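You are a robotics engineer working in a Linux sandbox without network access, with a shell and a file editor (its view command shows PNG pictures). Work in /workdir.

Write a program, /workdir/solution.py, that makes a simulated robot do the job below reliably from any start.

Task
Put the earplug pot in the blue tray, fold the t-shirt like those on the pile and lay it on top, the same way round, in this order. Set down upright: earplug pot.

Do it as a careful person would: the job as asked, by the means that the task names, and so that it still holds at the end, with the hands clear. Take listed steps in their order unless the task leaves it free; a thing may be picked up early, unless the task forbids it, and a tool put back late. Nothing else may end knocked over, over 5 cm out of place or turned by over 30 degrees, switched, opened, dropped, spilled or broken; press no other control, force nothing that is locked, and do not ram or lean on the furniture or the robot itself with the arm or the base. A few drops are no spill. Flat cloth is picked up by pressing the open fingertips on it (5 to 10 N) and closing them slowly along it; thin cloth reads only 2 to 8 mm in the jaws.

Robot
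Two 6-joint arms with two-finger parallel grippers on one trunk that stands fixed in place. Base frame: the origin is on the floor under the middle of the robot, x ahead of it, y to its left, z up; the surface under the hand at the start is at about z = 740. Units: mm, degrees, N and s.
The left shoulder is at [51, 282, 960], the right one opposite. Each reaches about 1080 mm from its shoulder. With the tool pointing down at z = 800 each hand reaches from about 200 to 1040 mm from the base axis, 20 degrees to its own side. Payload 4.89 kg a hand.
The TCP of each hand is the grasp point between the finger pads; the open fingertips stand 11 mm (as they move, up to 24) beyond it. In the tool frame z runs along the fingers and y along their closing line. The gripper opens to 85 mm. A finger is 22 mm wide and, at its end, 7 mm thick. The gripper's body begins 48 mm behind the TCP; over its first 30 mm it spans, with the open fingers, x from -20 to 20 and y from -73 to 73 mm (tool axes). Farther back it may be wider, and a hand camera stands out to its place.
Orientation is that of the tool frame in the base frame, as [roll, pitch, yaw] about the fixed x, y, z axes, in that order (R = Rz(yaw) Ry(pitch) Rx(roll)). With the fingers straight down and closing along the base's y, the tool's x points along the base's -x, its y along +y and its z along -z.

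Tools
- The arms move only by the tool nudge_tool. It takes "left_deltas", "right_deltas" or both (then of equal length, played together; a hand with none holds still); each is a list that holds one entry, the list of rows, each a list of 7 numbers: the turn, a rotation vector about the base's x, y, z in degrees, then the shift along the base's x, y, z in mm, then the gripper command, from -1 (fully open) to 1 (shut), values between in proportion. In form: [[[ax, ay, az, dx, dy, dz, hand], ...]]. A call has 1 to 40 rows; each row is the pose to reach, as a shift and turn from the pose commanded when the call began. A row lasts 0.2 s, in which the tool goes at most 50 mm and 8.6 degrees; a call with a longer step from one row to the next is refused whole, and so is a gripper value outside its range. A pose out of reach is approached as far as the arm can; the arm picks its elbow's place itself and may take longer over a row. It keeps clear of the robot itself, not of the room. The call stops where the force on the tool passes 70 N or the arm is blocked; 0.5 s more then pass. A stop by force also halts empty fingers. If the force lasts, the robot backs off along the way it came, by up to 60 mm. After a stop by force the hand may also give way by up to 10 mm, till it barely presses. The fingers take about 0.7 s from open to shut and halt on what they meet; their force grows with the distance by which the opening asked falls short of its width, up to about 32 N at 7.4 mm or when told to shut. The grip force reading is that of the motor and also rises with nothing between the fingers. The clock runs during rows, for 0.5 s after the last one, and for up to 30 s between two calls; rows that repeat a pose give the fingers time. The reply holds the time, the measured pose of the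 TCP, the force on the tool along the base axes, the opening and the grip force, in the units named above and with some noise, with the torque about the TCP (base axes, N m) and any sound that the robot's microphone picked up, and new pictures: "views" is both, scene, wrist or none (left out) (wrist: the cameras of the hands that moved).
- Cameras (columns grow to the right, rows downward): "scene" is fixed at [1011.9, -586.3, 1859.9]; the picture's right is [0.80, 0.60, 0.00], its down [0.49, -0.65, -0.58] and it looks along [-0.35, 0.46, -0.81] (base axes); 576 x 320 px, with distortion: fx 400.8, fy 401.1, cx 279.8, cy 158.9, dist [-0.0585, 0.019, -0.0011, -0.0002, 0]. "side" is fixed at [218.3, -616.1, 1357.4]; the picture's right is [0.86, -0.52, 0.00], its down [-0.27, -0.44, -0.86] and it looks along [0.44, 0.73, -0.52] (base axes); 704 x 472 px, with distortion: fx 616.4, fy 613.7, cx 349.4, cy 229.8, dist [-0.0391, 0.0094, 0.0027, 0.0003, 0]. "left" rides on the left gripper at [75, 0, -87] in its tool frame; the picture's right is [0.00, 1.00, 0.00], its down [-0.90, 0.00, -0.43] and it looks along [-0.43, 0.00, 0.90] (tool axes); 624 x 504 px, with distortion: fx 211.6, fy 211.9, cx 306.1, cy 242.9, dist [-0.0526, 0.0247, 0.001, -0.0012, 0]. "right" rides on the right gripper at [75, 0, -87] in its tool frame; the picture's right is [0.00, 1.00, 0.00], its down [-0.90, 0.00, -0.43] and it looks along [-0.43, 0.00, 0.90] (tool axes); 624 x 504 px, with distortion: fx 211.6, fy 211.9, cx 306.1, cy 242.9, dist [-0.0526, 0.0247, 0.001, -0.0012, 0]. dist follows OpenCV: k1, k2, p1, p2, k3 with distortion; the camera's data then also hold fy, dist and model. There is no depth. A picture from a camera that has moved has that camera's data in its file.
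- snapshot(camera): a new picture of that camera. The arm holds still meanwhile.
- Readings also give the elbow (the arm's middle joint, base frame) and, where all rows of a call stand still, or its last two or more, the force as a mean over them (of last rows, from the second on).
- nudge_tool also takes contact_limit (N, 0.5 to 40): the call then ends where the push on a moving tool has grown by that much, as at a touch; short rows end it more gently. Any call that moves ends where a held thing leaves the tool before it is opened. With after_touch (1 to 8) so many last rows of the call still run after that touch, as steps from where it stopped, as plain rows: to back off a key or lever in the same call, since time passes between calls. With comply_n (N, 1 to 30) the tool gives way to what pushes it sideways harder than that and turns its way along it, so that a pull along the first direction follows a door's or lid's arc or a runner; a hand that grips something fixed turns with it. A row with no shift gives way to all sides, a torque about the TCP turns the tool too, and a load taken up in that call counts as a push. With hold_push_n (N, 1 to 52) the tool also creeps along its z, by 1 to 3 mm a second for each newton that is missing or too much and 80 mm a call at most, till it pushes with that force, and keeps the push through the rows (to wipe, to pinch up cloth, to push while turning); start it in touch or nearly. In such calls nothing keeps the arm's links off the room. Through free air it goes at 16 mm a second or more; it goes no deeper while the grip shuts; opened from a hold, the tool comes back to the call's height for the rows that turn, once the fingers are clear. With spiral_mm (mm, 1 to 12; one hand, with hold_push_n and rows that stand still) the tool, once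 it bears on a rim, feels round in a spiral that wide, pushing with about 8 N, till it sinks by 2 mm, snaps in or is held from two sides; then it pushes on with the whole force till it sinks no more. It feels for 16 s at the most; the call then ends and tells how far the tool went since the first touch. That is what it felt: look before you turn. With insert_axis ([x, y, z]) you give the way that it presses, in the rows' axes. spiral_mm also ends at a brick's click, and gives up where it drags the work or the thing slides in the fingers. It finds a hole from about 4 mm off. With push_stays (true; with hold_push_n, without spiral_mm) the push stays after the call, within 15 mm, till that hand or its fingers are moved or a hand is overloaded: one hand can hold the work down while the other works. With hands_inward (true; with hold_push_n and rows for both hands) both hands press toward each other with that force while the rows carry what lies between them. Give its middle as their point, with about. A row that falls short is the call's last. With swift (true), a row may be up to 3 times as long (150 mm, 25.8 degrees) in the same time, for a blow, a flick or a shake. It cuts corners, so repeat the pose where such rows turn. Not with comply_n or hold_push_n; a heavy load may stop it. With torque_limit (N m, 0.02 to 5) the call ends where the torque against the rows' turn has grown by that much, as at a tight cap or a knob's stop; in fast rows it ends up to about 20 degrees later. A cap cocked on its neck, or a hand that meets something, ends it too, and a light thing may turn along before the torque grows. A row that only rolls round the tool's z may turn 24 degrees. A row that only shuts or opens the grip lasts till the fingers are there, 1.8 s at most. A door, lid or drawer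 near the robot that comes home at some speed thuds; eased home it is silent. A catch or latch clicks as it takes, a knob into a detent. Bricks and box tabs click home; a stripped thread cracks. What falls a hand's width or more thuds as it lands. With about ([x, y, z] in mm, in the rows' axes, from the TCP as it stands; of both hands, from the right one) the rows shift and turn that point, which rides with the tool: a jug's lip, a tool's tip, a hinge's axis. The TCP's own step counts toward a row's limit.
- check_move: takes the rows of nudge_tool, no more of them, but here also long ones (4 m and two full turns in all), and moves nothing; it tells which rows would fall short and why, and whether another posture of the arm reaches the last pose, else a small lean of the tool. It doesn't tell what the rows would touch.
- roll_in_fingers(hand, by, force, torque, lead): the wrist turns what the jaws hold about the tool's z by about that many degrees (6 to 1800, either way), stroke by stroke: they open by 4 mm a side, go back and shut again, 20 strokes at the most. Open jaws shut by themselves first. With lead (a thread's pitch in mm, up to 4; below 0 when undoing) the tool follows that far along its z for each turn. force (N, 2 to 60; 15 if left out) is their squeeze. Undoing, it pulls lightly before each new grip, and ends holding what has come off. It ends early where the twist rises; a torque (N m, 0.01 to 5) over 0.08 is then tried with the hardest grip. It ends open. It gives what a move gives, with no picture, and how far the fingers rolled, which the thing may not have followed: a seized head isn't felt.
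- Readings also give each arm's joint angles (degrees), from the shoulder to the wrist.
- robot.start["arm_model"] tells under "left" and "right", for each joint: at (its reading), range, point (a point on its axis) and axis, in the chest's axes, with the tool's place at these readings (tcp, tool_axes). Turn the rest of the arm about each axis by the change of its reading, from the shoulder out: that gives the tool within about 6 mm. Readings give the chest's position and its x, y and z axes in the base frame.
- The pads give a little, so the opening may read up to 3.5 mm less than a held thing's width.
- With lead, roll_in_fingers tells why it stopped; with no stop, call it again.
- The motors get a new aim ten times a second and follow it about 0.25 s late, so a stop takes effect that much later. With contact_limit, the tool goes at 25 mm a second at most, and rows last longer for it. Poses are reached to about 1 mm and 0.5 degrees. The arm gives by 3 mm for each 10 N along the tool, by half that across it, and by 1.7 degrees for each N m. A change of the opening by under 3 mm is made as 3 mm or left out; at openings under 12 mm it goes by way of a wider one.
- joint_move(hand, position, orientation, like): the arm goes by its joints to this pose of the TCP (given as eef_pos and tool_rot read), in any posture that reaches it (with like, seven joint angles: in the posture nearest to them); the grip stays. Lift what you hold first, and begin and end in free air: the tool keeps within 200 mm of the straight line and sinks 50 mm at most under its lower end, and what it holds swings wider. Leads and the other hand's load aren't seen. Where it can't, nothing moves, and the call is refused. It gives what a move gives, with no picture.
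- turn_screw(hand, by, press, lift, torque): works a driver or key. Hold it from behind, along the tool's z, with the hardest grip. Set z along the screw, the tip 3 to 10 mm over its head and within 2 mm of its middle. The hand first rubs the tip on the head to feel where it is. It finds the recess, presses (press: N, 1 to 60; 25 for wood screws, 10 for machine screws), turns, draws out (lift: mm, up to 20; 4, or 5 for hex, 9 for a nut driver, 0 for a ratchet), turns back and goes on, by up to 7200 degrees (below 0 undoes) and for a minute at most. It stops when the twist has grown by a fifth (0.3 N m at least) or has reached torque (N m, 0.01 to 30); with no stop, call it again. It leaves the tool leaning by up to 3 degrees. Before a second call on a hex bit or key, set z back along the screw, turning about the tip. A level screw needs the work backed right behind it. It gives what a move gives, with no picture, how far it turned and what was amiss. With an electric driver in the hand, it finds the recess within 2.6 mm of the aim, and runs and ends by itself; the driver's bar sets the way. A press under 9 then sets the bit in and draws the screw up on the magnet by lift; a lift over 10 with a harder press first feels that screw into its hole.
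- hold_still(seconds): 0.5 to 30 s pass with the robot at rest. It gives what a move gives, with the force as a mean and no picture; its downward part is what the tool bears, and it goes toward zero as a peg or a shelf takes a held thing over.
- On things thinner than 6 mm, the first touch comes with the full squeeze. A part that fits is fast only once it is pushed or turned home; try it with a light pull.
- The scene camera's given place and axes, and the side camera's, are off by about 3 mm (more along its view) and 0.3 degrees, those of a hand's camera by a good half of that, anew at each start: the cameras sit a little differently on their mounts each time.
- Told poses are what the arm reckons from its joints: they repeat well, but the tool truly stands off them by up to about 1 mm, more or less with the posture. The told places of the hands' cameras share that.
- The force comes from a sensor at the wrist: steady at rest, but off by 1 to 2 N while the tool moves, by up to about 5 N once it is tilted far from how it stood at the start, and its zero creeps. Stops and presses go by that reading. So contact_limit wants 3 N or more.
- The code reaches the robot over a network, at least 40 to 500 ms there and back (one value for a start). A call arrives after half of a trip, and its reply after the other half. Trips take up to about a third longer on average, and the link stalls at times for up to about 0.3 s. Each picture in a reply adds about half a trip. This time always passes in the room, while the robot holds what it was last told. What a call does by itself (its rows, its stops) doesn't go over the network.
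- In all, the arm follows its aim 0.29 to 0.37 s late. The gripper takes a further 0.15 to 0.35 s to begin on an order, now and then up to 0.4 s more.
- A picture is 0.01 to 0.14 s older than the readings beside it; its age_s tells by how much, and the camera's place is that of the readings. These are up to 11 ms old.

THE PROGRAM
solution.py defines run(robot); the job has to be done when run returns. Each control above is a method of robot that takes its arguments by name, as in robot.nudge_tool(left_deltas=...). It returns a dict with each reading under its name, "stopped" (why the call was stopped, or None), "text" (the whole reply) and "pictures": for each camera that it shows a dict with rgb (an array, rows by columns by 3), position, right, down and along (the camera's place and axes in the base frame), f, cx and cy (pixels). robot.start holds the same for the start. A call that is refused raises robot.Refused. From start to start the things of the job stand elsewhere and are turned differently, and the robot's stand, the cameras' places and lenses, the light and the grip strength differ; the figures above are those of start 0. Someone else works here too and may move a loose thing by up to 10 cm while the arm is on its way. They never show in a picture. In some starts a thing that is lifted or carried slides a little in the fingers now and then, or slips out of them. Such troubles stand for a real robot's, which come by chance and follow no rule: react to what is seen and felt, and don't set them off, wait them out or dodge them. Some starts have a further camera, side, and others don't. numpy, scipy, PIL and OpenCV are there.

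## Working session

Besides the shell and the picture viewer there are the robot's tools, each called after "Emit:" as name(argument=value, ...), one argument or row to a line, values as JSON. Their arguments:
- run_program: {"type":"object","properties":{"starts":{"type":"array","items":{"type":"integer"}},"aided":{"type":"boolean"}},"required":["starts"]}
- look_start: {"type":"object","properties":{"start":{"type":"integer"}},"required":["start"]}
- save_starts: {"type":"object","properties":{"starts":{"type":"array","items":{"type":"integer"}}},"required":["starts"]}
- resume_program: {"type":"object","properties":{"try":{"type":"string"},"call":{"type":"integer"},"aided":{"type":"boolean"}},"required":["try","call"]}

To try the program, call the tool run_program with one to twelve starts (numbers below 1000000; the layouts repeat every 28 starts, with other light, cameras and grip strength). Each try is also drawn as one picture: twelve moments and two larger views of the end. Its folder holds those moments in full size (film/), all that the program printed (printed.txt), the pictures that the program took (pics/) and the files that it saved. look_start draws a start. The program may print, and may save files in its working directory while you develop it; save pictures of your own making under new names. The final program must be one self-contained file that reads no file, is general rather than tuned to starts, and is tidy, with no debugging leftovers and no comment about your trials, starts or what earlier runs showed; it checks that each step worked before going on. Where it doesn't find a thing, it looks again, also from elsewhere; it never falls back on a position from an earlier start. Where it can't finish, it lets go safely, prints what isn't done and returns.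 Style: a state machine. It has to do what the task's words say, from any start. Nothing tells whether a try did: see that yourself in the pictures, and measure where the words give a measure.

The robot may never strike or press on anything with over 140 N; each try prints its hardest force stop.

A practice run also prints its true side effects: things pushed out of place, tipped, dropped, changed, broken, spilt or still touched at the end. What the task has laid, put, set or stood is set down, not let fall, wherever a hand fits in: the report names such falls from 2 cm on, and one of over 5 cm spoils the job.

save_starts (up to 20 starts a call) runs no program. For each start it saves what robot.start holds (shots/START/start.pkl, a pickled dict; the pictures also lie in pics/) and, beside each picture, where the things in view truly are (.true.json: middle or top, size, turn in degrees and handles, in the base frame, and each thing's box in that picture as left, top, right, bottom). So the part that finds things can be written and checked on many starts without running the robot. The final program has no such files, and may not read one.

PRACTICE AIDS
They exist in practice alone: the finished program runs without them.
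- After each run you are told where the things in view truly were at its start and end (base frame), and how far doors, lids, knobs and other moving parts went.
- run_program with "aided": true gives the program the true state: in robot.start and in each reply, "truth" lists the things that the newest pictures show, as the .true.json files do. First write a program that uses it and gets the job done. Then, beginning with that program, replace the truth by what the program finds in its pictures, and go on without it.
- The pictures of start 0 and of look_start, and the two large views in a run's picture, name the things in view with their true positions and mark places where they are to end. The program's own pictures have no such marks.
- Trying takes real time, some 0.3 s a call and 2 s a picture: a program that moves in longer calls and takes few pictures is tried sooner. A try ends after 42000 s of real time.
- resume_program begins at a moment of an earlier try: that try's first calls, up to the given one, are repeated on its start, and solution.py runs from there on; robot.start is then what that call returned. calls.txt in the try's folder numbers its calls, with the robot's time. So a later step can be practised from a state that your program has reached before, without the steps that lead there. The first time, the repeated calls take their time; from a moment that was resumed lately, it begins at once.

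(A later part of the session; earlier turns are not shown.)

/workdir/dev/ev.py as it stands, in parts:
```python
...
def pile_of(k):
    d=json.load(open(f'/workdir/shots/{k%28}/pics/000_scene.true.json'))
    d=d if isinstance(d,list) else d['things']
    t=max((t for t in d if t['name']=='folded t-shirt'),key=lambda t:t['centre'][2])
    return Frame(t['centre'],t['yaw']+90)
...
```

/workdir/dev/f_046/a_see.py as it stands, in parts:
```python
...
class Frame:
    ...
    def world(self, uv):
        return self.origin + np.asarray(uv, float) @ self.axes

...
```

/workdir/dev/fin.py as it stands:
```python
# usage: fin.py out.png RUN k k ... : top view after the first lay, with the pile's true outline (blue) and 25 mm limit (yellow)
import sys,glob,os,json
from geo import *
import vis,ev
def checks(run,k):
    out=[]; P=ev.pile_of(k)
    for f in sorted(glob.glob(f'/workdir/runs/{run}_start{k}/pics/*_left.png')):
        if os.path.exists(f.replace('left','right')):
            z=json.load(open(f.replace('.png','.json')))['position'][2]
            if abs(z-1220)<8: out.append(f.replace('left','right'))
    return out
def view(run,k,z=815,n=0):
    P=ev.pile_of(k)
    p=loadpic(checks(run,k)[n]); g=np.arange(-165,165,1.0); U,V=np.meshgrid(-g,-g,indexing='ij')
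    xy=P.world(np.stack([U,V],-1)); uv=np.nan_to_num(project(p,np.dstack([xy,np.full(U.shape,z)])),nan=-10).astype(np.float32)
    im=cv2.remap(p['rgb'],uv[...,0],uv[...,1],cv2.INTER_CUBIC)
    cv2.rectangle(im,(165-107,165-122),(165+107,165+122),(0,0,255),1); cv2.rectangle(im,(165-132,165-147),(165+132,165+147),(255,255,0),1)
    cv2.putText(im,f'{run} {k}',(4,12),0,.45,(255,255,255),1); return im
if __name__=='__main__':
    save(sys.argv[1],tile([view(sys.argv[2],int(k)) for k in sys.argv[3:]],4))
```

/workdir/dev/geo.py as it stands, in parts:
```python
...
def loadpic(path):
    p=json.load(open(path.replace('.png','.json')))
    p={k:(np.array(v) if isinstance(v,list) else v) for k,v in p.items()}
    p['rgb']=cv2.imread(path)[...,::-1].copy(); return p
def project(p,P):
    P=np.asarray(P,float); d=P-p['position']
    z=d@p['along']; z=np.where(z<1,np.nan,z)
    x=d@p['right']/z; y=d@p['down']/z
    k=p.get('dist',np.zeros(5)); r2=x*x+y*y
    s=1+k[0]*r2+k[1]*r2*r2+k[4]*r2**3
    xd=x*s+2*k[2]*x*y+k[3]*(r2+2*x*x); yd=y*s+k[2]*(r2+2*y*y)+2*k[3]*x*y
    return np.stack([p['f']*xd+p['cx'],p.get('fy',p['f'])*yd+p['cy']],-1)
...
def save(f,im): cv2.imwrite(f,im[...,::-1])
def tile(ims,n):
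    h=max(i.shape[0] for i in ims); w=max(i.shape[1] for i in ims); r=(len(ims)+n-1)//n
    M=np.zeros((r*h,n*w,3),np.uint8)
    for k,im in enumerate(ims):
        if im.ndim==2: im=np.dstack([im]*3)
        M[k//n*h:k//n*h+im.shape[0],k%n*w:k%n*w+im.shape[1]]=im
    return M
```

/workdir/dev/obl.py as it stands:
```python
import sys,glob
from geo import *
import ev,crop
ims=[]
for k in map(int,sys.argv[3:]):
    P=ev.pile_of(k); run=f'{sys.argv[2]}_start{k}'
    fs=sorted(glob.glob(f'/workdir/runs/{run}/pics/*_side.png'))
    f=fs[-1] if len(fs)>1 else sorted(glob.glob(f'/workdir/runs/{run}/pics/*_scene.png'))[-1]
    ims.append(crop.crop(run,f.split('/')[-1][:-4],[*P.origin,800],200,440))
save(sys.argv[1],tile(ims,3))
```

Emit:
run_program(
  starts=[296,297,298,299,300,301,302,303,304,305,306,307],
)

```text
start 296: the program ran to its end; ended at 161 s after 45 calls; force stops 0; side effects: none; picture: runs/046_start296/film.png
truly, at the start (base frame, mm): earplug pot middle [861.0, -18.0, 766.0], turned 122.0 degrees; tray top [900.0, -129.0, 744.0], turned -69.0 degrees; small t-shirt middle [787.0, 339.0, 742.0], its own corners (two of the hem, then the upper outer ends) [[520.0, 168.0, 742.0], [535.0, 533.0, 742.0], [925.0, 608.0, 742.0], [902.0, 60.0, 742.0]], the middle of its top edge [1011.0, 330.0, 742.0], 100% lying open; folded t-shirt middle [632.0, -161.0, 792.0], turned -84.0 degrees; folded t-shirt middle [639.0, -150.0, 771.0], turned -82.0 degrees; folded t-shirt middle [635.0, -159.0, 750.0], turned -85.0 degrees; blue tray middle [900.0, -129.0, 757.0], turned -69.0 degrees
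truly, at the end (base frame, mm): earplug pot middle [904.0, -127.0, 770.0], turned 115.0 degrees; tray top [900.0, -129.0, 744.0], turned -69.0 degrees; small t-shirt middle [633.0, -160.0, 816.0], its own corners (two of the hem, then the upper outer ends) [[724.0, -104.0, 809.0], [739.0, -186.0, 807.0], [671.0, -111.0, 814.0], [695.0, -204.0, 828.0]], the middle of its top edge [756.0, -144.0, 796.0], 27% lying open; folded t-shirt middle [632.0, -161.0, 792.0], turned -84.0 degrees; folded t-shirt middle [639.0, -150.0, 771.0], turned -82.0 degrees; folded t-shirt middle [635.0, -159.0, 750.0], turned -85.0 degrees; blue tray middle [900.0, -129.0, 757.0], turned -69.0 degrees
Done.

start 297: the program ran to its end; ended at 165 s after 48 calls; force stops 0; side effects: none; picture: runs/046_start297/film.png
truly, at the start (base frame, mm): earplug pot middle [818.0, -22.0, 766.0], turned -26.0 degrees; tray top [888.0, -140.0, 744.0], turned -54.0 degrees; small t-shirt middle [698.0, 315.0, 742.0], its own corners (two of the hem, then the upper outer ends) [[445.0, 124.0, 742.0], [433.0, 489.0, 742.0], [816.0, 594.0, 743.0], [834.0, 45.0, 742.0]], the middle of its top edge [922.0, 323.0, 742.0], 100% lying open; folded t-shirt middle [564.0, -107.0, 792.0], turned -91.0 degrees; folded t-shirt middle [569.0, -102.0, 771.0], turned -90.0 degrees; folded t-shirt middle [563.0, -110.0, 750.0], turned -93.0 degrees
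truly, at the end (base frame, mm): earplug pot middle [886.0, -140.0, 770.0], turned -23.0 degrees; tray top [888.0, -140.0, 744.0], turned -54.0 degrees; small t-shirt middle [557.0, -109.0, 814.0], its own corners (two of the hem, then the upper outer ends) [[660.0, -65.0, 812.0], [658.0, -159.0, 809.0], [611.0, -70.0, 818.0], [603.0, -168.0, 824.0]], the middle of its top edge [685.0, -105.0, 801.0], 27% lying open; folded t-shirt middle [564.0, -107.0, 792.0], turned -91.0 degrees; folded t-shirt middle [569.0, -102.0, 771.0], turned -90.0 degrees; folded t-shirt middle [563.0, -110.0, 750.0], turned -93.0 degrees; blue tray middle [888.0, -140.0, 757.0], turned -54.0 degrees
Done.

start 298: the program ran to its end; ended at 154 s after 45 calls; force stops 0; side effects: none; picture: runs/046_start298/film.png
truly, at the start (base frame, mm): earplug pot middle [797.0, -28.0, 766.0], turned 109.0 degrees; tray top [850.0, -225.0, 744.0], turned -103.0 degrees; small t-shirt middle [751.0, 267.0, 742.0], its own corners (two of the hem, then the upper outer ends) [[474.0, 113.0, 742.0], [512.0, 475.0, 742.0], [906.0, 527.0, 743.0], [848.0, -19.0, 743.0]], the middle of its top edge [974.0, 243.0, 742.0], 100% lying open; folded t-shirt middle [620.0, -241.0, 792.0], turned -85.0 degrees; folded t-shirt middle [627.0, -231.0, 771.0], turned -84.0 degrees; folded t-shirt middle [622.0, -239.0, 750.0], turned -86.0 degrees; blue tray middle [850.0, -225.0, 757.0], turned -103.0 degrees
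truly, at the end (base frame, mm): earplug pot middle [850.0, -226.0, 770.0], turned 108.0 degrees; tray top [850.0, -225.0, 744.0], turned -103.0 degrees; small t-shirt middle [618.0, -241.0, 816.0], its own corners (two of the hem, then the upper outer ends) [[719.0, -196.0, 808.0], [713.0, -286.0, 807.0], [664.0, -207.0, 811.0], [676.0, -276.0, 832.0]], the middle of its top edge [741.0, -225.0, 799.0], 27% lying open; folded t-shirt middle [620.0, -241.0, 792.0], turned -85.0 degrees; folded t-shirt middle [627.0, -231.0, 771.0], turned -84.0 degrees; folded t-shirt middle [622.0, -239.0, 750.0], turned -86.0 degrees; blue tray middle [850.0, -225.0, 757.0], turned -103.0 degrees
Done.

start 299: the program ran to its end; ended at 149 s after 45 calls; force stops 0; side effects: none; picture: runs/046_start299/film.png
truly, at the start (base frame, mm): earplug pot middle [695.0, 26.0, 766.0], turned -66.0 degrees; tray top [816.0, -194.0, 744.0], turned -54.0 degrees; small t-shirt middle [783.0, 284.0, 742.0], its own corners (two of the hem, then the upper outer ends) [[511.0, 121.0, 742.0], [537.0, 485.0, 742.0], [930.0, 549.0, 743.0], [889.0, 1.0, 743.0]], the middle of its top edge [1006.0, 268.0, 742.0], 100% lying open; folded t-shirt middle [571.0, -151.0, 792.0], turned -85.0 degrees; folded t-shirt middle [578.0, -140.0, 771.0], turned -84.0 degrees; folded t-shirt middle [574.0, -149.0, 750.0], turned -87.0 degrees; blue tray middle [816.0, -194.0, 757.0], turned -54.0 degrees
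truly, at the end (base frame, mm): earplug pot middle [813.0, -192.0, 770.0], turned -86.0 degrees; tray top [816.0, -194.0, 744.0], turned -54.0 degrees; small t-shirt middle [567.0, -151.0, 814.0], its own corners (two of the hem, then the upper outer ends) [[658.0, -104.0, 821.0], [675.0, -189.0, 808.0], [607.0, -107.0, 812.0], [625.0, -196.0, 819.0]], the middle of its top edge [691.0, -128.0, 798.0], 28% lying open; folded t-shirt middle [571.0, -151.0, 792.0], turned -85.0 degrees; folded t-shirt middle [578.0, -140.0, 771.0], turned -84.0 degrees; folded t-shirt middle [574.0, -149.0, 750.0], turned -87.0 degrees; blue tray middle [816.0, -194.0, 757.0], turned -54.0 degrees
Done.

start 300: the program ran to its end; ended at 162 s after 45 calls; force stops 0; side effects: none; picture: runs/046_start300/film.png
truly, at the start (base frame, mm): earplug pot middle [694.0, -4.0, 766.0], turned 165.0 degrees; tray top [829.0, -222.0, 744.0], turned -144.0 degrees; small t-shirt middle [705.0, 279.0, 742.0], its own corners (two of the hem, then the upper outer ends) [[455.0, 84.0, 742.0], [437.0, 449.0, 742.0], [818.0, 560.0, 743.0], [845.0, 11.0, 743.0]], the middle of its top edge [929.0, 290.0, 742.0], 100% lying open; folded t-shirt middle [569.0, -213.0, 792.0], turned -91.0 degrees; folded t-shirt middle [574.0, -207.0, 771.0], turned -90.0 degrees; folded t-shirt middle [567.0, -215.0, 750.0], turned -92.0 degrees; blue tray middle [829.0, -222.0, 757.0], turned -144.0 degrees
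truly, at the end (base frame, mm): earplug pot middle [830.0, -220.0, 770.0], turned 165.0 degrees; tray top [829.0, -222.0, 744.0], turned -144.0 degrees; small t-shirt middle [567.0, -209.0, 816.0], its own corners (two of the hem, then the upper outer ends) [[663.0, -174.0, 808.0], [668.0, -258.0, 807.0], [602.0, -158.0, 821.0], [625.0, -228.0, 828.0]], the middle of its top edge [692.0, -206.0, 798.0], 27% lying open; folded t-shirt middle [569.0, -213.0, 792.0], turned -91.0 degrees; folded t-shirt middle [574.0, -207.0, 771.0], turned -90.0 degrees; folded t-shirt middle [567.0, -215.0, 750.0], turned -92.0 degrees; blue tray middle [829.0, -222.0, 757.0], turned -144.0 degrees
Done.

start 301: the program ran to its end; ended at 148 s after 43 calls; force stops 0; side effects: none; picture: runs/046_start301/film.png
truly, at the start (base frame, mm): earplug pot middle [746.0, -154.0, 766.0], turned -100.0 degrees; tray top [751.0, -331.0, 744.0], turned -73.0 degrees; small t-shirt middle [582.0, 213.0, 742.0], its own corners (two of the hem, then the upper outer ends) [[321.0, 32.0, 742.0], [324.0, 397.0, 742.0], [711.0, 486.0, 743.0], [707.0, -63.0, 742.0]], the middle of its top edge [806.0, 211.0, 742.0], 100% lying open; blue tray middle [751.0, -331.0, 757.0], turned -73.0 degrees; carton middle [1000.0, -400.0, 810.0], turned -94.0 degrees; folded t-shirt middle [481.0, -140.0, 792.0], turned -86.0 degrees; folded t-shirt middle [489.0, -131.0, 771.0], turned -85.0 degrees; folded t-shirt middle [484.0, -139.0, 750.0], turned -88.0 degrees
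truly, at the end (base frame, mm): earplug pot middle [752.0, -330.0, 770.0], turned -100.0 degrees; tray top [751.0, -331.0, 744.0], turned -73.0 degrees; small t-shirt middle [477.0, -140.0, 814.0], its own corners (two of the hem, then the upper outer ends) [[573.0, -86.0, 806.0], [576.0, -175.0, 813.0], [515.0, -94.0, 819.0], [541.0, -187.0, 820.0]], the middle of its top edge [604.0, -128.0, 796.0], 28% lying open; folded t-shirt middle [481.0, -140.0, 792.0], turned -86.0 degrees; folded t-shirt middle [489.0, -131.0, 771.0], turned -85.0 degrees; folded t-shirt middle [484.0, -139.0, 750.0], turned -88.0 degrees; blue tray middle [751.0, -331.0, 757.0], turned -73.0 degrees
Done.

start 302: the program ran to its end; ended at 143 s after 44 calls; force stops 0; side effects: none; picture: runs/046_start302/film.png
truly, at the start (base frame, mm): earplug pot middle [867.0, -132.0, 766.0], turned -180.0 degrees; tray top [804.0, -275.0, 744.0], turned -95.0 degrees; small t-shirt middle [622.0, 222.0, 742.0], its own corners (two of the hem, then the upper outer ends) [[359.0, 44.0, 742.0], [366.0, 409.0, 742.0], [754.0, 494.0, 743.0], [744.0, -55.0, 743.0]], the middle of its top edge [846.0, 217.0, 742.0], 100% lying open; folded t-shirt middle [543.0, -157.0, 792.0], turned -112.0 degrees; folded t-shirt middle [549.0, -155.0, 771.0], turned -111.0 degrees; folded t-shirt middle [541.0, -157.0, 750.0], turned -114.0 degrees; blue tray middle [804.0, -275.0, 757.0], turned -95.0 degrees
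truly, at the end (base frame, mm): earplug pot middle [802.0, -275.0, 770.0], turned -180.0 degrees; tray top [804.0, -275.0, 744.0], turned -95.0 degrees; small t-shirt middle [545.0, -159.0, 816.0], its own corners (two of the hem, then the upper outer ends) [[663.0, -166.0, 809.0], [632.0, -254.0, 813.0], [601.0, -139.0, 816.0], [561.0, -215.0, 821.0]], the middle of its top edge [654.0, -202.0, 805.0], 26% lying open; folded t-shirt middle [543.0, -157.0, 792.0], turned -112.0 degrees; folded t-shirt middle [549.0, -155.0, 771.0], turned -111.0 degrees; folded t-shirt middle [541.0, -157.0, 750.0], turned -114.0 degrees; blue tray middle [804.0, -275.0, 757.0], turned -95.0 degrees
Done.

start 303: the program ran to its end; ended at 144 s after 45 calls; force stops 0; side effects: none; picture: runs/046_start303/film.png
truly, at the start (base frame, mm): earplug pot middle [717.0, -14.0, 766.0], turned -116.0 degrees; tray top [716.0, -133.0, 744.0], turned -80.0 degrees; small t-shirt middle [641.0, 387.0, 742.0], its own corners (two of the hem, then the upper outer ends) [[375.0, 213.0, 742.0], [388.0, 578.0, 742.0], [777.0, 656.0, 743.0], [758.0, 108.0, 743.0]], the middle of its top edge [865.0, 379.0, 742.0], 100% lying open; blue tray middle [716.0, -133.0, 757.0], turned -80.0 degrees; folded t-shirt middle [470.0, -53.0, 792.0], turned -88.0 degrees; folded t-shirt middle [478.0, -46.0, 771.0], turned -87.0 degrees; folded t-shirt middle [470.0, -54.0, 750.0], turned -90.0 degrees; carton middle [1000.0, -250.0, 810.0], turned -94.0 degrees
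truly, at the end (base frame, mm): earplug pot middle [717.0, -132.0, 770.0], turned -76.0 degrees; tray top [716.0, -133.0, 744.0], turned -80.0 degrees; small t-shirt middle [468.0, -60.0, 816.0], its own corners (two of the hem, then the upper outer ends) [[564.0, -11.0, 811.0], [568.0, -109.0, 810.0], [511.0, -23.0, 823.0], [518.0, -113.0, 829.0]], the middle of its top edge [589.0, -41.0, 802.0], 27% lying open; folded t-shirt middle [471.0, -55.0, 792.0], turned -87.0 degrees; folded t-shirt middle [478.0, -46.0, 771.0], turned -87.0 degrees; folded t-shirt middle [470.0, -54.0, 750.0], turned -90.0 degrees; blue tray middle [716.0, -133.0, 757.0], turned -80.0 degrees
Done.

start 304: the program ran to its end; ended at 142 s after 45 calls; force stops 0; side effects: none; picture: runs/046_start304/film.png
truly, at the start (base frame, mm): earplug pot middle [828.0, -6.0, 766.0], turned 73.0 degrees; tray top [899.0, -123.0, 744.0], turned -120.0 degrees; small t-shirt middle [726.0, 358.0, 742.0], its own corners (two of the hem, then the upper outer ends) [[466.0, 176.0, 742.0], [467.0, 541.0, 742.0], [853.0, 632.0, 743.0], [852.0, 83.0, 743.0]], the middle of its top edge [950.0, 357.0, 742.0], 100% lying open; folded t-shirt middle [619.0, -57.0, 792.0], turned -78.0 degrees; folded t-shirt middle [625.0, -46.0, 771.0], turned -77.0 degrees; folded t-shirt middle [621.0, -53.0, 750.0], turned -80.0 degrees; blue tray middle [899.0, -123.0, 757.0], turned -120.0 degrees
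truly, at the end (base frame, mm): earplug pot middle [895.0, -125.0, 770.0], turned 73.0 degrees; tray top [899.0, -123.0, 744.0], turned -120.0 degrees; small t-shirt middle [614.0, -57.0, 816.0], its own corners (two of the hem, then the upper outer ends) [[699.0, 21.0, 810.0], [725.0, -81.0, 809.0], [649.0, -4.0, 817.0], [680.0, -72.0, 826.0]], the middle of its top edge [733.0, -23.0, 803.0], 28% lying open; folded t-shirt middle [621.0, -57.0, 792.0], turned -76.0 degrees; folded t-shirt middle [625.0, -46.0, 771.0], turned -77.0 degrees; folded t-shirt middle [621.0, -53.0, 750.0], turned -79.0 degrees; blue tray middle [899.0, -123.0, 757.0], turned -120.0 degrees
Done.

start 305: the program ran to its end; ended at 147 s after 45 calls; force stops 0; side effects: none; picture: runs/046_start305/film.png
truly, at the start (base frame, mm): earplug pot middle [920.0, 91.0, 766.0], turned 43.0 degrees; tray top [831.0, -125.0, 744.0], turned -88.0 degrees; small t-shirt middle [670.0, 330.0, 742.0], its own corners (two of the hem, then the upper outer ends) [[420.0, 135.0, 742.0], [401.0, 499.0, 742.0], [782.0, 611.0, 743.0], [811.0, 63.0, 743.0]], the middle of its top edge [894.0, 342.0, 742.0], 100% lying open; folded t-shirt middle [568.0, -73.0, 792.0], turned -88.0 degrees; folded t-shirt middle [576.0, -65.0, 771.0], turned -87.0 degrees; folded t-shirt middle [568.0, -74.0, 750.0], turned -90.0 degrees; blue tray middle [831.0, -125.0, 757.0], turned -88.0 degrees
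truly, at the end (base frame, mm): earplug pot middle [833.0, -125.0, 770.0], turned 33.0 degrees; tray top [831.0, -125.0, 744.0], turned -88.0 degrees; small t-shirt middle [565.0, -73.0, 815.0], its own corners (two of the hem, then the upper outer ends) [[663.0, -30.0, 813.0], [664.0, -123.0, 807.0], [608.0, -24.0, 817.0], [618.0, -107.0, 822.0]], the middle of its top edge [688.0, -54.0, 800.0], 28% lying open; folded t-shirt middle [568.0, -73.0, 792.0], turned -88.0 degrees; folded t-shirt middle [576.0, -65.0, 771.0], turned -87.0 degrees; folded t-shirt middle [568.0, -74.0, 750.0], turned -90.0 degrees; blue tray middle [831.0, -125.0, 757.0], turned -88.0 degrees
Done.

start 306: the program ran to its end; ended at 157 s after 45 calls; force stops 0; side effects: none; picture: runs/046_start306/film.png
truly, at the start (base frame, mm): earplug pot middle [795.0, -191.0, 766.0], turned 176.0 degrees; tray top [864.0, -351.0, 744.0], turned -66.0 degrees; small t-shirt middle [736.0, 193.0, 742.0], its own corners (two of the hem, then the upper outer ends) [[478.0, 8.0, 742.0], [475.0, 373.0, 742.0], [860.0, 469.0, 743.0], [866.0, -80.0, 743.0]], the middle of its top edge [960.0, 195.0, 742.0], 100% lying open; folded t-shirt middle [568.0, -248.0, 792.0], turned -87.0 degrees; folded t-shirt middle [576.0, -239.0, 771.0], turned -86.0 degrees; folded t-shirt middle [570.0, -248.0, 750.0], turned -88.0 degrees; blue tray middle [864.0, -351.0, 757.0], turned -66.0 degrees
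truly, at the end (base frame, mm): earplug pot middle [862.0, -350.0, 770.0], turned 171.0 degrees; tray top [864.0, -351.0, 744.0], turned -66.0 degrees; small t-shirt middle [558.0, -252.0, 815.0], its own corners (two of the hem, then the upper outer ends) [[637.0, -202.0, 823.0], [656.0, -298.0, 808.0], [601.0, -214.0, 818.0], [613.0, -294.0, 827.0]], the middle of its top edge [689.0, -238.0, 802.0], 28% lying open; folded t-shirt middle [568.0, -248.0, 792.0], turned -87.0 degrees; folded t-shirt middle [576.0, -239.0, 771.0], turned -86.0 degrees; folded t-shirt middle [570.0, -248.0, 750.0], turned -88.0 degrees; blue tray middle [864.0, -351.0, 757.0], turned -66.0 degrees
Done.

start 307: the program ran to its end; ended at 150 s after 45 calls; force stops 0; side effects: none; picture: runs/046_start307/film.png
truly, at the start (base frame, mm): earplug pot middle [683.0, -61.0, 766.0], turned -68.0 degrees; tray top [754.0, -245.0, 744.0], turned -88.0 degrees; small t-shirt middle [678.0, 259.0, 742.0], its own corners (two of the hem, then the upper outer ends) [[446.0, 42.0, 742.0], [396.0, 404.0, 742.0], [765.0, 548.0, 743.0], [842.0, 5.0, 743.0]], the middle of its top edge [900.0, 290.0, 742.0], 100% lying open; folded t-shirt middle [519.0, -250.0, 792.0], turned -92.0 degrees; folded t-shirt middle [523.0, -246.0, 771.0], turned -91.0 degrees; folded t-shirt middle [517.0, -254.0, 750.0], turned -93.0 degrees; blue tray middle [754.0, -245.0, 757.0], turned -88.0 degrees
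truly, at the end (base frame, mm): earplug pot middle [756.0, -244.0, 770.0], turned -68.0 degrees; tray top [754.0, -245.0, 744.0], turned -88.0 degrees; small t-shirt middle [515.0, -250.0, 814.0], its own corners (two of the hem, then the upper outer ends) [[620.0, -204.0, 809.0], [611.0, -302.0, 809.0], [565.0, -216.0, 818.0], [572.0, -292.0, 823.0]], the middle of its top edge [643.0, -254.0, 795.0], 29% lying open; folded t-shirt middle [519.0, -250.0, 792.0], turned -92.0 degrees; folded t-shirt middle [523.0, -246.0, 771.0], turned -91.0 degrees; folded t-shirt middle [517.0, -254.0, 750.0], turned -93.0 degrees; blue tray middle [754.0, -245.0, 757.0], turned -88.0 degrees
Done.
```

```bash
cd /workdir/dev; cmp /workdir/solution.py solution_046.py && echo same; python ex.py 046; python ord.py 046; python bias.py 046
```

```text
same
046   296   244   194   252  -109  -113  -111  -114   126    24     8    -2   107   -99   632  -161     6
046   297   243   198   250  -124  -126  -124  -126   122    13     1     1   104  -109   564  -107    -1
046   298   239   190   246  -120  -123  -119  -124   121    15    10     0   109  -101   620  -241     5
046   299   244   193   252  -117  -119  -114  -119   125    17    14     2   112  -101   571  -151     5
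046   300   240   196   248  -117  -118  -115  -118   121    17    14    -1   113  -101   569  -213    -1
046   301   248   196   255  -119  -120  -118  -121   125    19     3     0   109  -103   481  -140     4
046   302   236   195   239  -102  -107  -105  -108   136    20    10    -0   105  -100   543  -157   -22
046   303   239   196   248  -112  -114  -114  -116   128    14     7     2   104  -109   470   -53     2
046   304   243   199   250  -127  -126  -124  -128   125    12     7     1   114  -106   619   -57    12
046   305   243   204   250  -116  -119  -117  -120   124    18     7     4   111  -110   568   -73     2
046   306   248   201   256  -127  -127  -125  -129   126    13     3     0   103  -110   568  -248     3
046   307   247   206   256  -117  -121  -118  -121   125    20     3    -1   111  -108   519  -250    -2
        k     L     W   Lptp  backL backM backR umin umax  prU   prV  prYaw vmax  vmin  px py pyaw
mean   302   243   197   250  -117  -119  -117  -120   125    17     7     1   108  -105   560  -154     1
sd     3.5   3.5   4.3   4.5   7.0   5.7   5.6   5.7   3.7   3.5   4.1   1.5   3.7   4.1  49.1  69.4   7.8
046_start296 12 3:863,-16/0 4:862,-16/0 8:952,-102/0 11:908,-124/0
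046_start297 14 3:- 4:- 5:729,-14/0 6:730,-14/0 10:921,-148/0 13:887,-142/0
046_start298 12 3:795,-25/0 4:795,-26/0 8:880,-226/0 11:851,-224/0
046_start299 12 3:697,28/0 4:696,28/0 8:848,-191/0 11:815,-190/0
046_start300 12 3:691,-3/0 4:691,-4/0 8:858,-227/0 11:830,-219/0
046_start301 12 3:744,-154/0 4:744,-154/0 8:782,-324/0 11:753,-329/0
046_start302 12 3:872,-131/0 4:871,-131/0 8:841,-273/0 11:809,-275/0
046_start303 12 3:717,-14/0 4:717,-13/0 8:753,-139/0 11:719,-133/0
046_start304 12 3:826,-6/0 4:826,-5/0 8:933,-128/0 11:895,-124/0
046_start305 12 3:921,91/0 4:922,92/0 8:- 11:838,-125/0
046_start306 12 3:794,-193/0 4:794,-192/0 8:897,-363/0 11:863,-351/0
046_start307 12 3:682,-60/0 4:682,-61/0 8:785,-249/0 11:758,-244/0
run   k | strip L R c | pack0 L R c | packN L R c | laid L R yaw
   46   299    93    89    -2    96    90    -3    94    89    -5    96   118     2
   46   303    97    91   -10   118    89   -19   107    93   -11    96   117     2
   46   305    92   105     3    97   105     3    95   104     2   102   114     4
   46   306    98    92    -3   100    94    -3   100    93    -5   101   114     0
   46   300    93    98     2    96    97     2    93    92     1   100   113    -1
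   46   298    94    87    -3    93   102     4    93    95     2    99   113     0
   46   304    97    95    -2   100    95    -3    98    92    -3   107   113     1
   46   297    95    93    -2    98   105     3    95   101     2   102   112     1
   46   307    95   106     2    99   106     4    97   104     3   110   111    -1
   46   302    95    90    -1    73   120    26    94    89    -1    96   111    -0
   46   296    95    91    -3    96    95    -1    93    93     1   102   108    -2
   46   301    95    89    -3    94    99     2    92    95     1   107   105     0
mean  95.0  93.9  -1.9  96.6  99.8   1.2  96.1  95.0  -1.1 101.6 112.3   0.7
sd     1.6   5.8   3.1   9.4   8.3   9.6   4.1   5.1   4.0   4.3   3.3   1.5
[[ 0.25  0.51  0.37  0.13  0.03 -0.05 -0.14  0.55  0.52  1.   -0.54 -0.19]
 [-0.1   0.09 -0.12  0.39 -0.34 -0.4   0.52 -0.14 -0.58 -0.54  1.    0.56]
 [-0.24  0.18 -0.09  0.33 -0.16 -0.33  0.34  0.25 -0.34 -0.19  0.56  1.  ]]
```

```bash
cd /workdir/dev; cp o.png o_ord.png; python fin.py o_a.png 046 296 297 298 299 300 301; python fin.py o_b.png 046 302 303 304 305 306 307; python obl.py o2.png 046 296 297 298 299 300 301 302 303 304 305 306 307; ls -la o_ord.png o_a.png o_b.png o2.png
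```

```text
-rw-r--r-- 1 agent agent 1671780 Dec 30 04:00 o2.png
-rw-r--r-- 1 agent agent  866474 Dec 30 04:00 o_a.png
-rw-r--r-- 1 agent agent  862099 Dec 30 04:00 o_b.png
-rw-r--r-- 1 agent agent 1300538 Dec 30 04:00 o_ord.png
```

View /workdir/dev/o_ord.png

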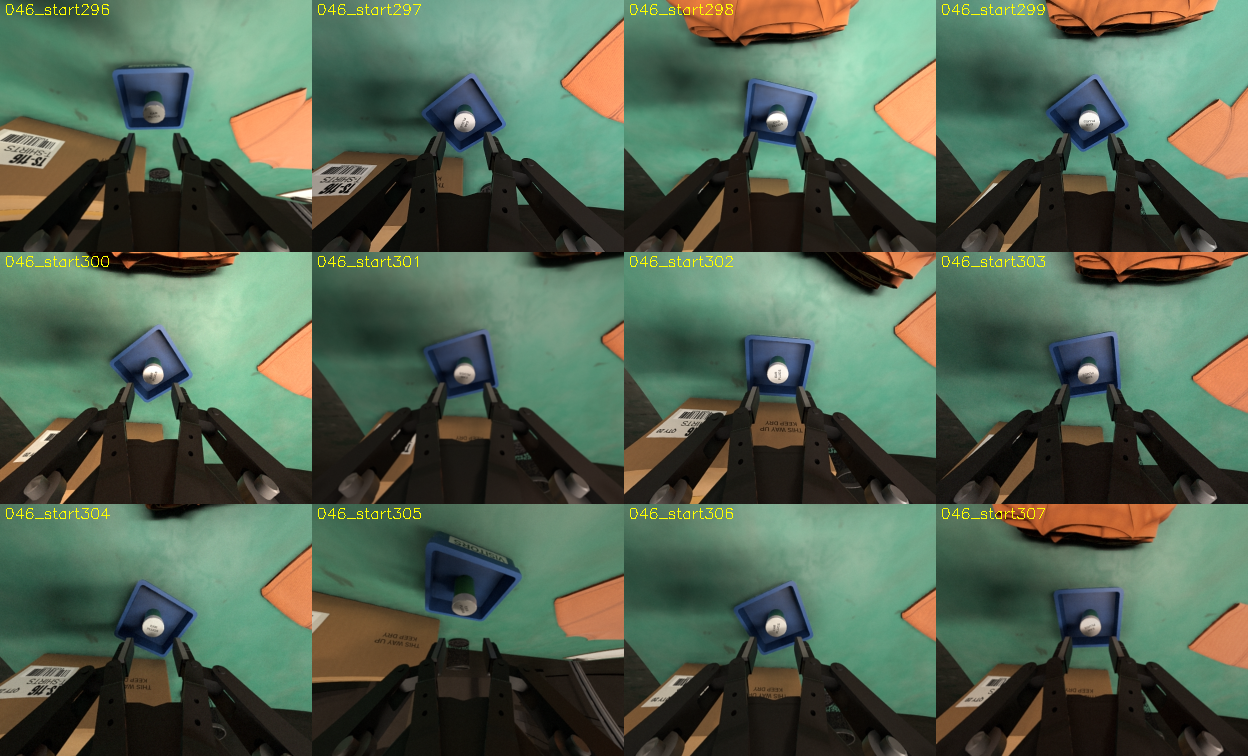

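View /workdir/dev/o_a.png

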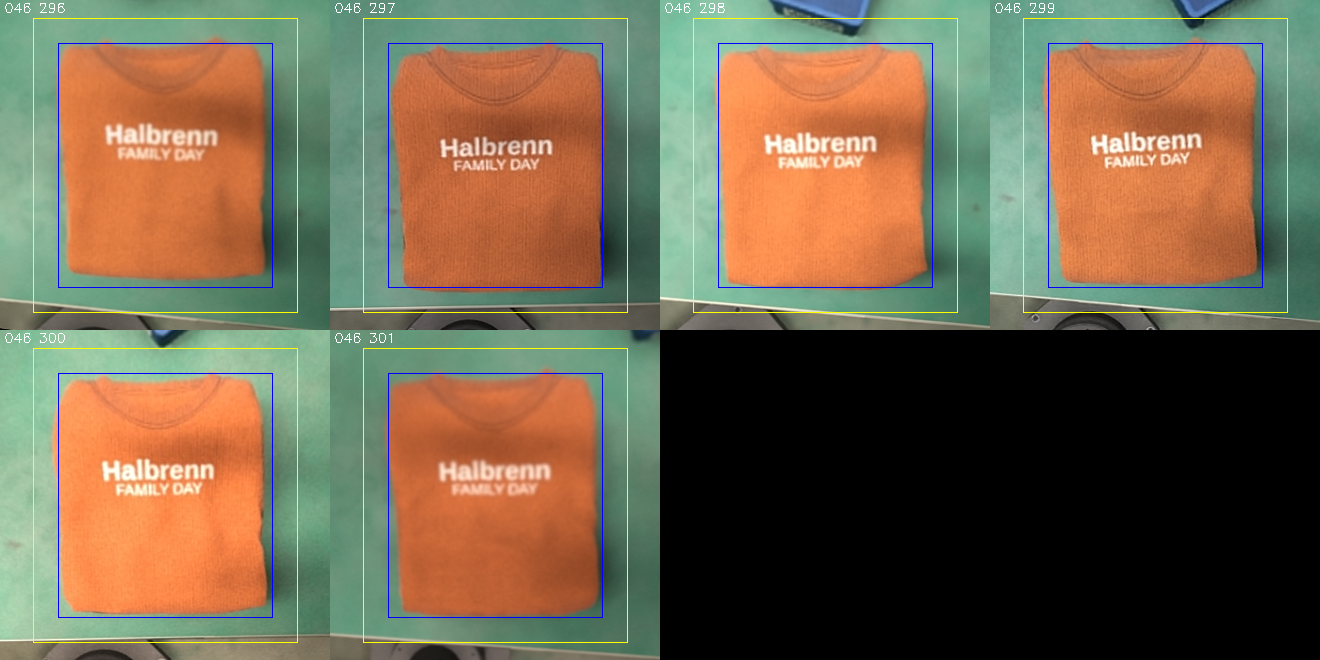

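View /workdir/dev/o_b.png

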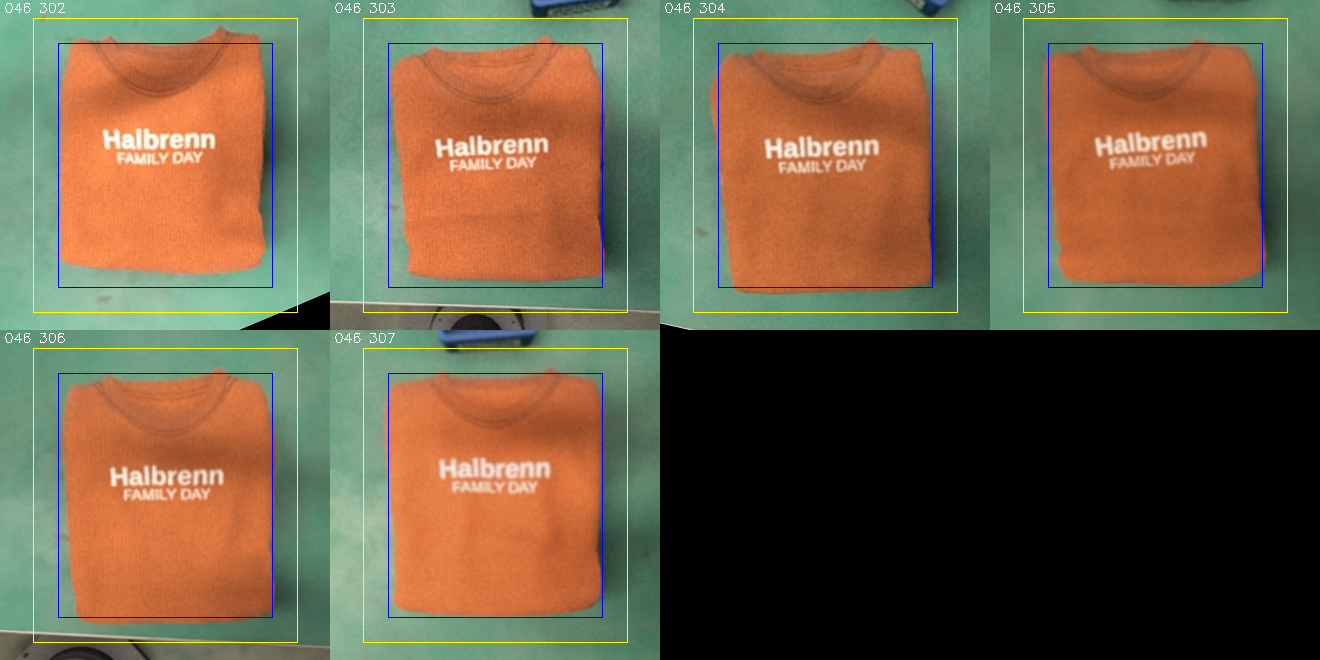

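View /workdir/dev/o2.png

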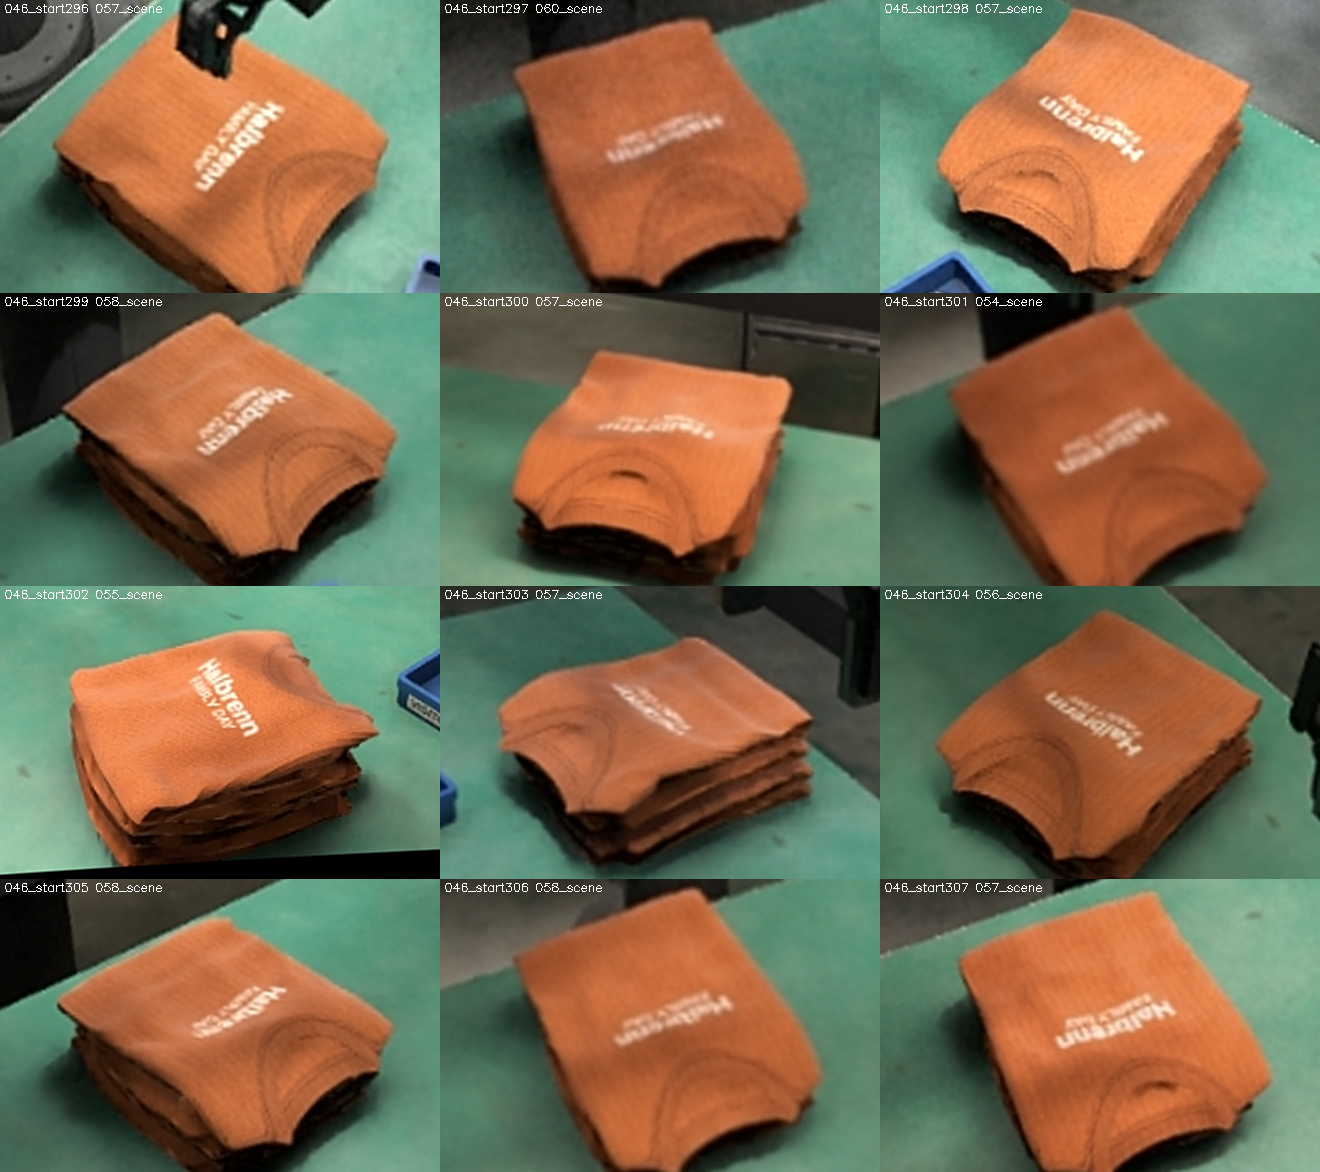

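```bash
cd /workdir/dev; cat ex.py; echo ------; cat fin.py; echo -----; cat bias.py; echo ----; ls -d /workdir/*/ ; ls /workdir/*/ | head -60
```

```text
# extents of the laid shirt and the size of the pack before it was lifted
from nk2 import *
import json
def pack_pic(d):
    c=[f for f in sorted(glob.glob(d+'/pics/*_left.png')) if os.path.exists(f.replace('left','scene')) and abs(json.load(open(f.replace('.png','.json')))['position'][2]-1139)<8 and f<last]
    return c[-1]
A=[]
for run in sys.argv[1:]:
  for d in sorted(glob.glob(f'/workdir/runs/{run}_start*')):
    k=int(d.split('start')[1]); P=ev.pile_of(k); P=m.Frame(P.origin,P.yaw); c=fin.checks(run,k)
    if not c: continue
    last=c[0].replace('right','left')
    p=loadpic(c[0]); o=m.nearest_outline(p,816,P.origin); u,v=P.local(o).T
    back=[np.median(u[(u<0)&(np.abs(v-a)<8)]) for a in (70,0,-70)]
    pf=m.print_frame(p,P,822); pu,pv=P.local(pf.origin)
    q=loadpic(pack_pic(d)); oo=[x for x in m.cloth_outlines(q,749) if m.area(x)>25e3 and m.distance(m.centroid(x),P.origin)>150]
    oo=max(oo,key=m.area); fr,L,W=m.box_of(oo,P.yaw+180); uu,vv=fr.local(oo).T
    row=(k,L,W,np.ptp(uu),*back,u.min(),u.max(),pu,pv,m.wrap(pf.yaw-P.yaw),v.max(),v.min(),P.origin[0],P.origin[1],P.yaw)
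    A.append(row); print(run,' '.join(f'{x:5.0f}' for x in row))
A=np.array(A); np.save('ex.npy',A)
print('        k     L     W   Lptp  backL backM backR umin umax  prU   prV  prYaw vmax  vmin  px py pyaw')
print('mean',' '.join(f'{x:5.0f}' for x in A.mean(0))); print('sd  ',' '.join(f'{x:5.1f}' for x in A.std(0)))
------
# usage: fin.py out.png RUN k k ... : top view after the first lay, with the pile's true outline (blue) and 25 mm limit (yellow)
import sys,glob,os,json
from geo import *
import vis,ev
def checks(run,k):
    out=[]; P=ev.pile_of(k)
    for f in sorted(glob.glob(f'/workdir/runs/{run}_start{k}/pics/*_left.png')):
        if os.path.exists(f.replace('left','right')):
            z=json.load(open(f.replace('.png','.json')))['position'][2]
            if abs(z-1220)<8: out.append(f.replace('left','right'))
    return out
def view(run,k,z=815,n=0):
    P=ev.pile_of(k)
    p=loadpic(checks(run,k)[n]); g=np.arange(-165,165,1.0); U,V=np.meshgrid(-g,-g,indexing='ij')
    xy=P.world(np.stack([U,V],-1)); uv=np.nan_to_num(project(p,np.dstack([xy,np.full(U.shape,z)])),nan=-10).astype(np.float32)
    im=cv2.remap(p['rgb'],uv[...,0],uv[...,1],cv2.INTER_CUBIC)
    cv2.rectangle(im,(165-107,165-122),(165+107,165+122),(0,0,255),1); cv2.rectangle(im,(165-132,165-147),(165+132,165+147),(255,255,0),1)
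    cv2.putText(im,f'{run} {k}',(4,12),0,.45,(255,255,255),1); return im
if __name__=='__main__':
    save(sys.argv[1],tile([view(sys.argv[2],int(k)) for k in sys.argv[3:]],4))
-----
# hem-corner offsets on the bench (strip vs packs) and after laying (how far the outline bulges on each side)
from nk2 import *
import fin
from multiprocessing import Pool
def collar(uv):
    z=[uv[np.abs(uv[:,1]-at)<h] for at,h in ((57,28),(-57,28))]
    l,r=(q[q[:,0].argmax()] for q in z); return (l+r)/2
def ext(uv,c,du):
    b=np.abs(uv[:,0]-(c[0]-du))<5
    return uv[b,1].max()-c[1], c[1]-uv[b,1].min()
def one(d):
    run,k=os.path.basename(d).split('_start'); k=int(k); strip=None; packs=[]
    for f in sorted(glob.glob(d+'/pics/*_left.png')):
        p=loadpic(f)
        if p['position'][2]<1100: continue
        O=[q for q in m.cloth_outlines(p,745) if 35e3<m.area(q)<115e3 and np.linalg.norm(m.centroid(q)-p['position'][:2])<170 and m.fill(q)>.8]
        if not O: continue
        if m.area(O[0])>75e3: strip=O[0]
        elif strip is not None: packs.append(O[0])
    row=[]
    for O,yaw in ((strip,0),(packs[0],0),(packs[-1],180)):
        uv=m.box_of(O,yaw)[0].local(O); c=collar(uv); row+=[*ext(uv,c,33),c[1]]
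    P=ev.pile_of(k); P=m.Frame(P.origin,P.yaw); p=loadpic(fin.checks(run,k)[0]); O=m.nearest_outline(p,812,P.origin)
    pf=m.print_frame(p,P,822); uv=pf.local(O); b=(uv[:,0]>10)&(uv[:,0]<85)
    row+=[uv[b,1].max(),-uv[b,1].min(),m.wrap(pf.yaw-P.yaw)]
    return [int(run),k]+row
if __name__=='__main__':
    ds=[d for r in sys.argv[1:] for d in sorted(glob.glob(f'/workdir/runs/{r}_start*'))]
    A=np.array(Pool(4).map(one,ds)); np.save('bias.npy',A)
    print('run   k | strip L R c | pack0 L R c | packN L R c | laid L R yaw')
    for r in A[np.argsort(-np.maximum(A[:,11],A[:,12]))][:16]: print(' '.join(f'{x:5.0f}' for x in r))
    print('mean',' '.join(f'{x:5.1f}' for x in A.mean(0)[2:])); print('sd  ',' '.join(f'{x:5.1f}' for x in A.std(0)[2:]))
    print(np.round(np.corrcoef(A[:,2:].T)[-3:],2))
----
/workdir/dev/
/workdir/pics/
/workdir/runs/
/workdir/shots/
/workdir/start0/
/workdir/dev/:
all.py
bias.npy
bias.py
build.sh
c95.py
cmp.pkl
cmp.py
cmp3.pkl
co.py
crop.py
d30.py
dbg.py
dim.py
e1.py
e2.py
e3.py
ed.py
ev.py
ex.npy
ex.py
ex2.npy
ex2.py
ex3.py
f
f_018
f_024
f_029
f_030
f_035
f_039
f_042
f_046
fake.py
fin.py
geo.py
hf.py
hg.py
hm.py
hs.py
job.py
job_0.py
job_a.py
job_a_v1.py
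job_b.py
job_b_v1.py
job_old.py
job_p.py
job_r.py
job_r1.py
lib0.py
log.txt
m1.png
m2.png
mkr.sh
mkvar.py
mont.py
mot.py
nk.py
nk2.py
```

```bash
cd /workdir/dev; cat > zz.py <<'EOF'
import sys
from geo import *
import ev,fin
def view(run,k,z=815,s=2.0):
    P=ev.pile_of(k)
    out=[]
    f=fin.checks(run,k)[0]
    p=loadpic(f); g=np.arange(-160,160,1/s); U,V=np.meshgrid(-g,-g,indexing='ij')
    xy=P.world(np.stack([U,V],-1)); uv=np.nan_to_num(project(p,np.dstack([xy,np.full(U.shape,z)])),nan=-10).astype(np.float32)
    im=cv2.remap(p['rgb'],uv[...,0],uv[...,1],cv2.INTER_CUBIC)
    c=int(160*s)
    for t in range(-150,151,10):
        cv2.line(im,(c+int(t*s),0),(c+int(t*s),8 if t%50 else 16),(255,255,255),1)
    cv2.rectangle(im,(c-int(107*s),c-int(122*s)),(c+int(107*s),c+int(122*s)),(0,0,255),1)
    cv2.putText(im,f'{run} {k}',(4,34),0,.6,(255,255,255),1); return im
save(sys.argv[1],tile([view(sys.argv[2],int(k)) for k in sys.argv[3:]],2))
EOF
python zz.py o3.png 046 298 299 302 303
cat /workdir/runs/046_start297/calls.txt | cut -c1-150 | head -24; cat /workdir/runs/046_start297/printed.txt; ls /workdir/runs/046_start298/ /workdir/runs/046_start298/film
```

```text
1 2.2 s nudge_tool
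2 5.0 s nudge_tool
3 8.6 s nudge_tool
4 10.9 s nudge_tool
5 13.1 s nudge_tool
6 15.2 s nudge_tool
7 18.4 s nudge_tool
8 20.6 s nudge_tool
9 23.4 s nudge_tool
10 25.0 s nudge_tool
11 28.0 s nudge_tool
12 31.4 s nudge_tool
13 34.8 s nudge_tool
14 38.7 s nudge_tool
15 42.5 s nudge_tool
16 44.9 s nudge_tool
17 48.6 s nudge_tool
18 53.6 s nudge_tool
19 56.8 s nudge_tool
20 61.1 s nudge_tool
21 64.9 s nudge_tool
22 68.7 s nudge_tool
23 73.5 s nudge_tool
24 76.7 s nudge_tool
Done.
/workdir/runs/046_start298/:
calls.txt
film
film.png
pics
printed.txt
solution.py

/workdir/runs/046_start298/film:
00_0s.png
01_9s.png
02_26s.png
03_33s.png
04_50s.png
05_62s.png
06_80s.png
07_95s.png
08_111s.png
09_122s.png
10_149s.png
11_154s.png
```

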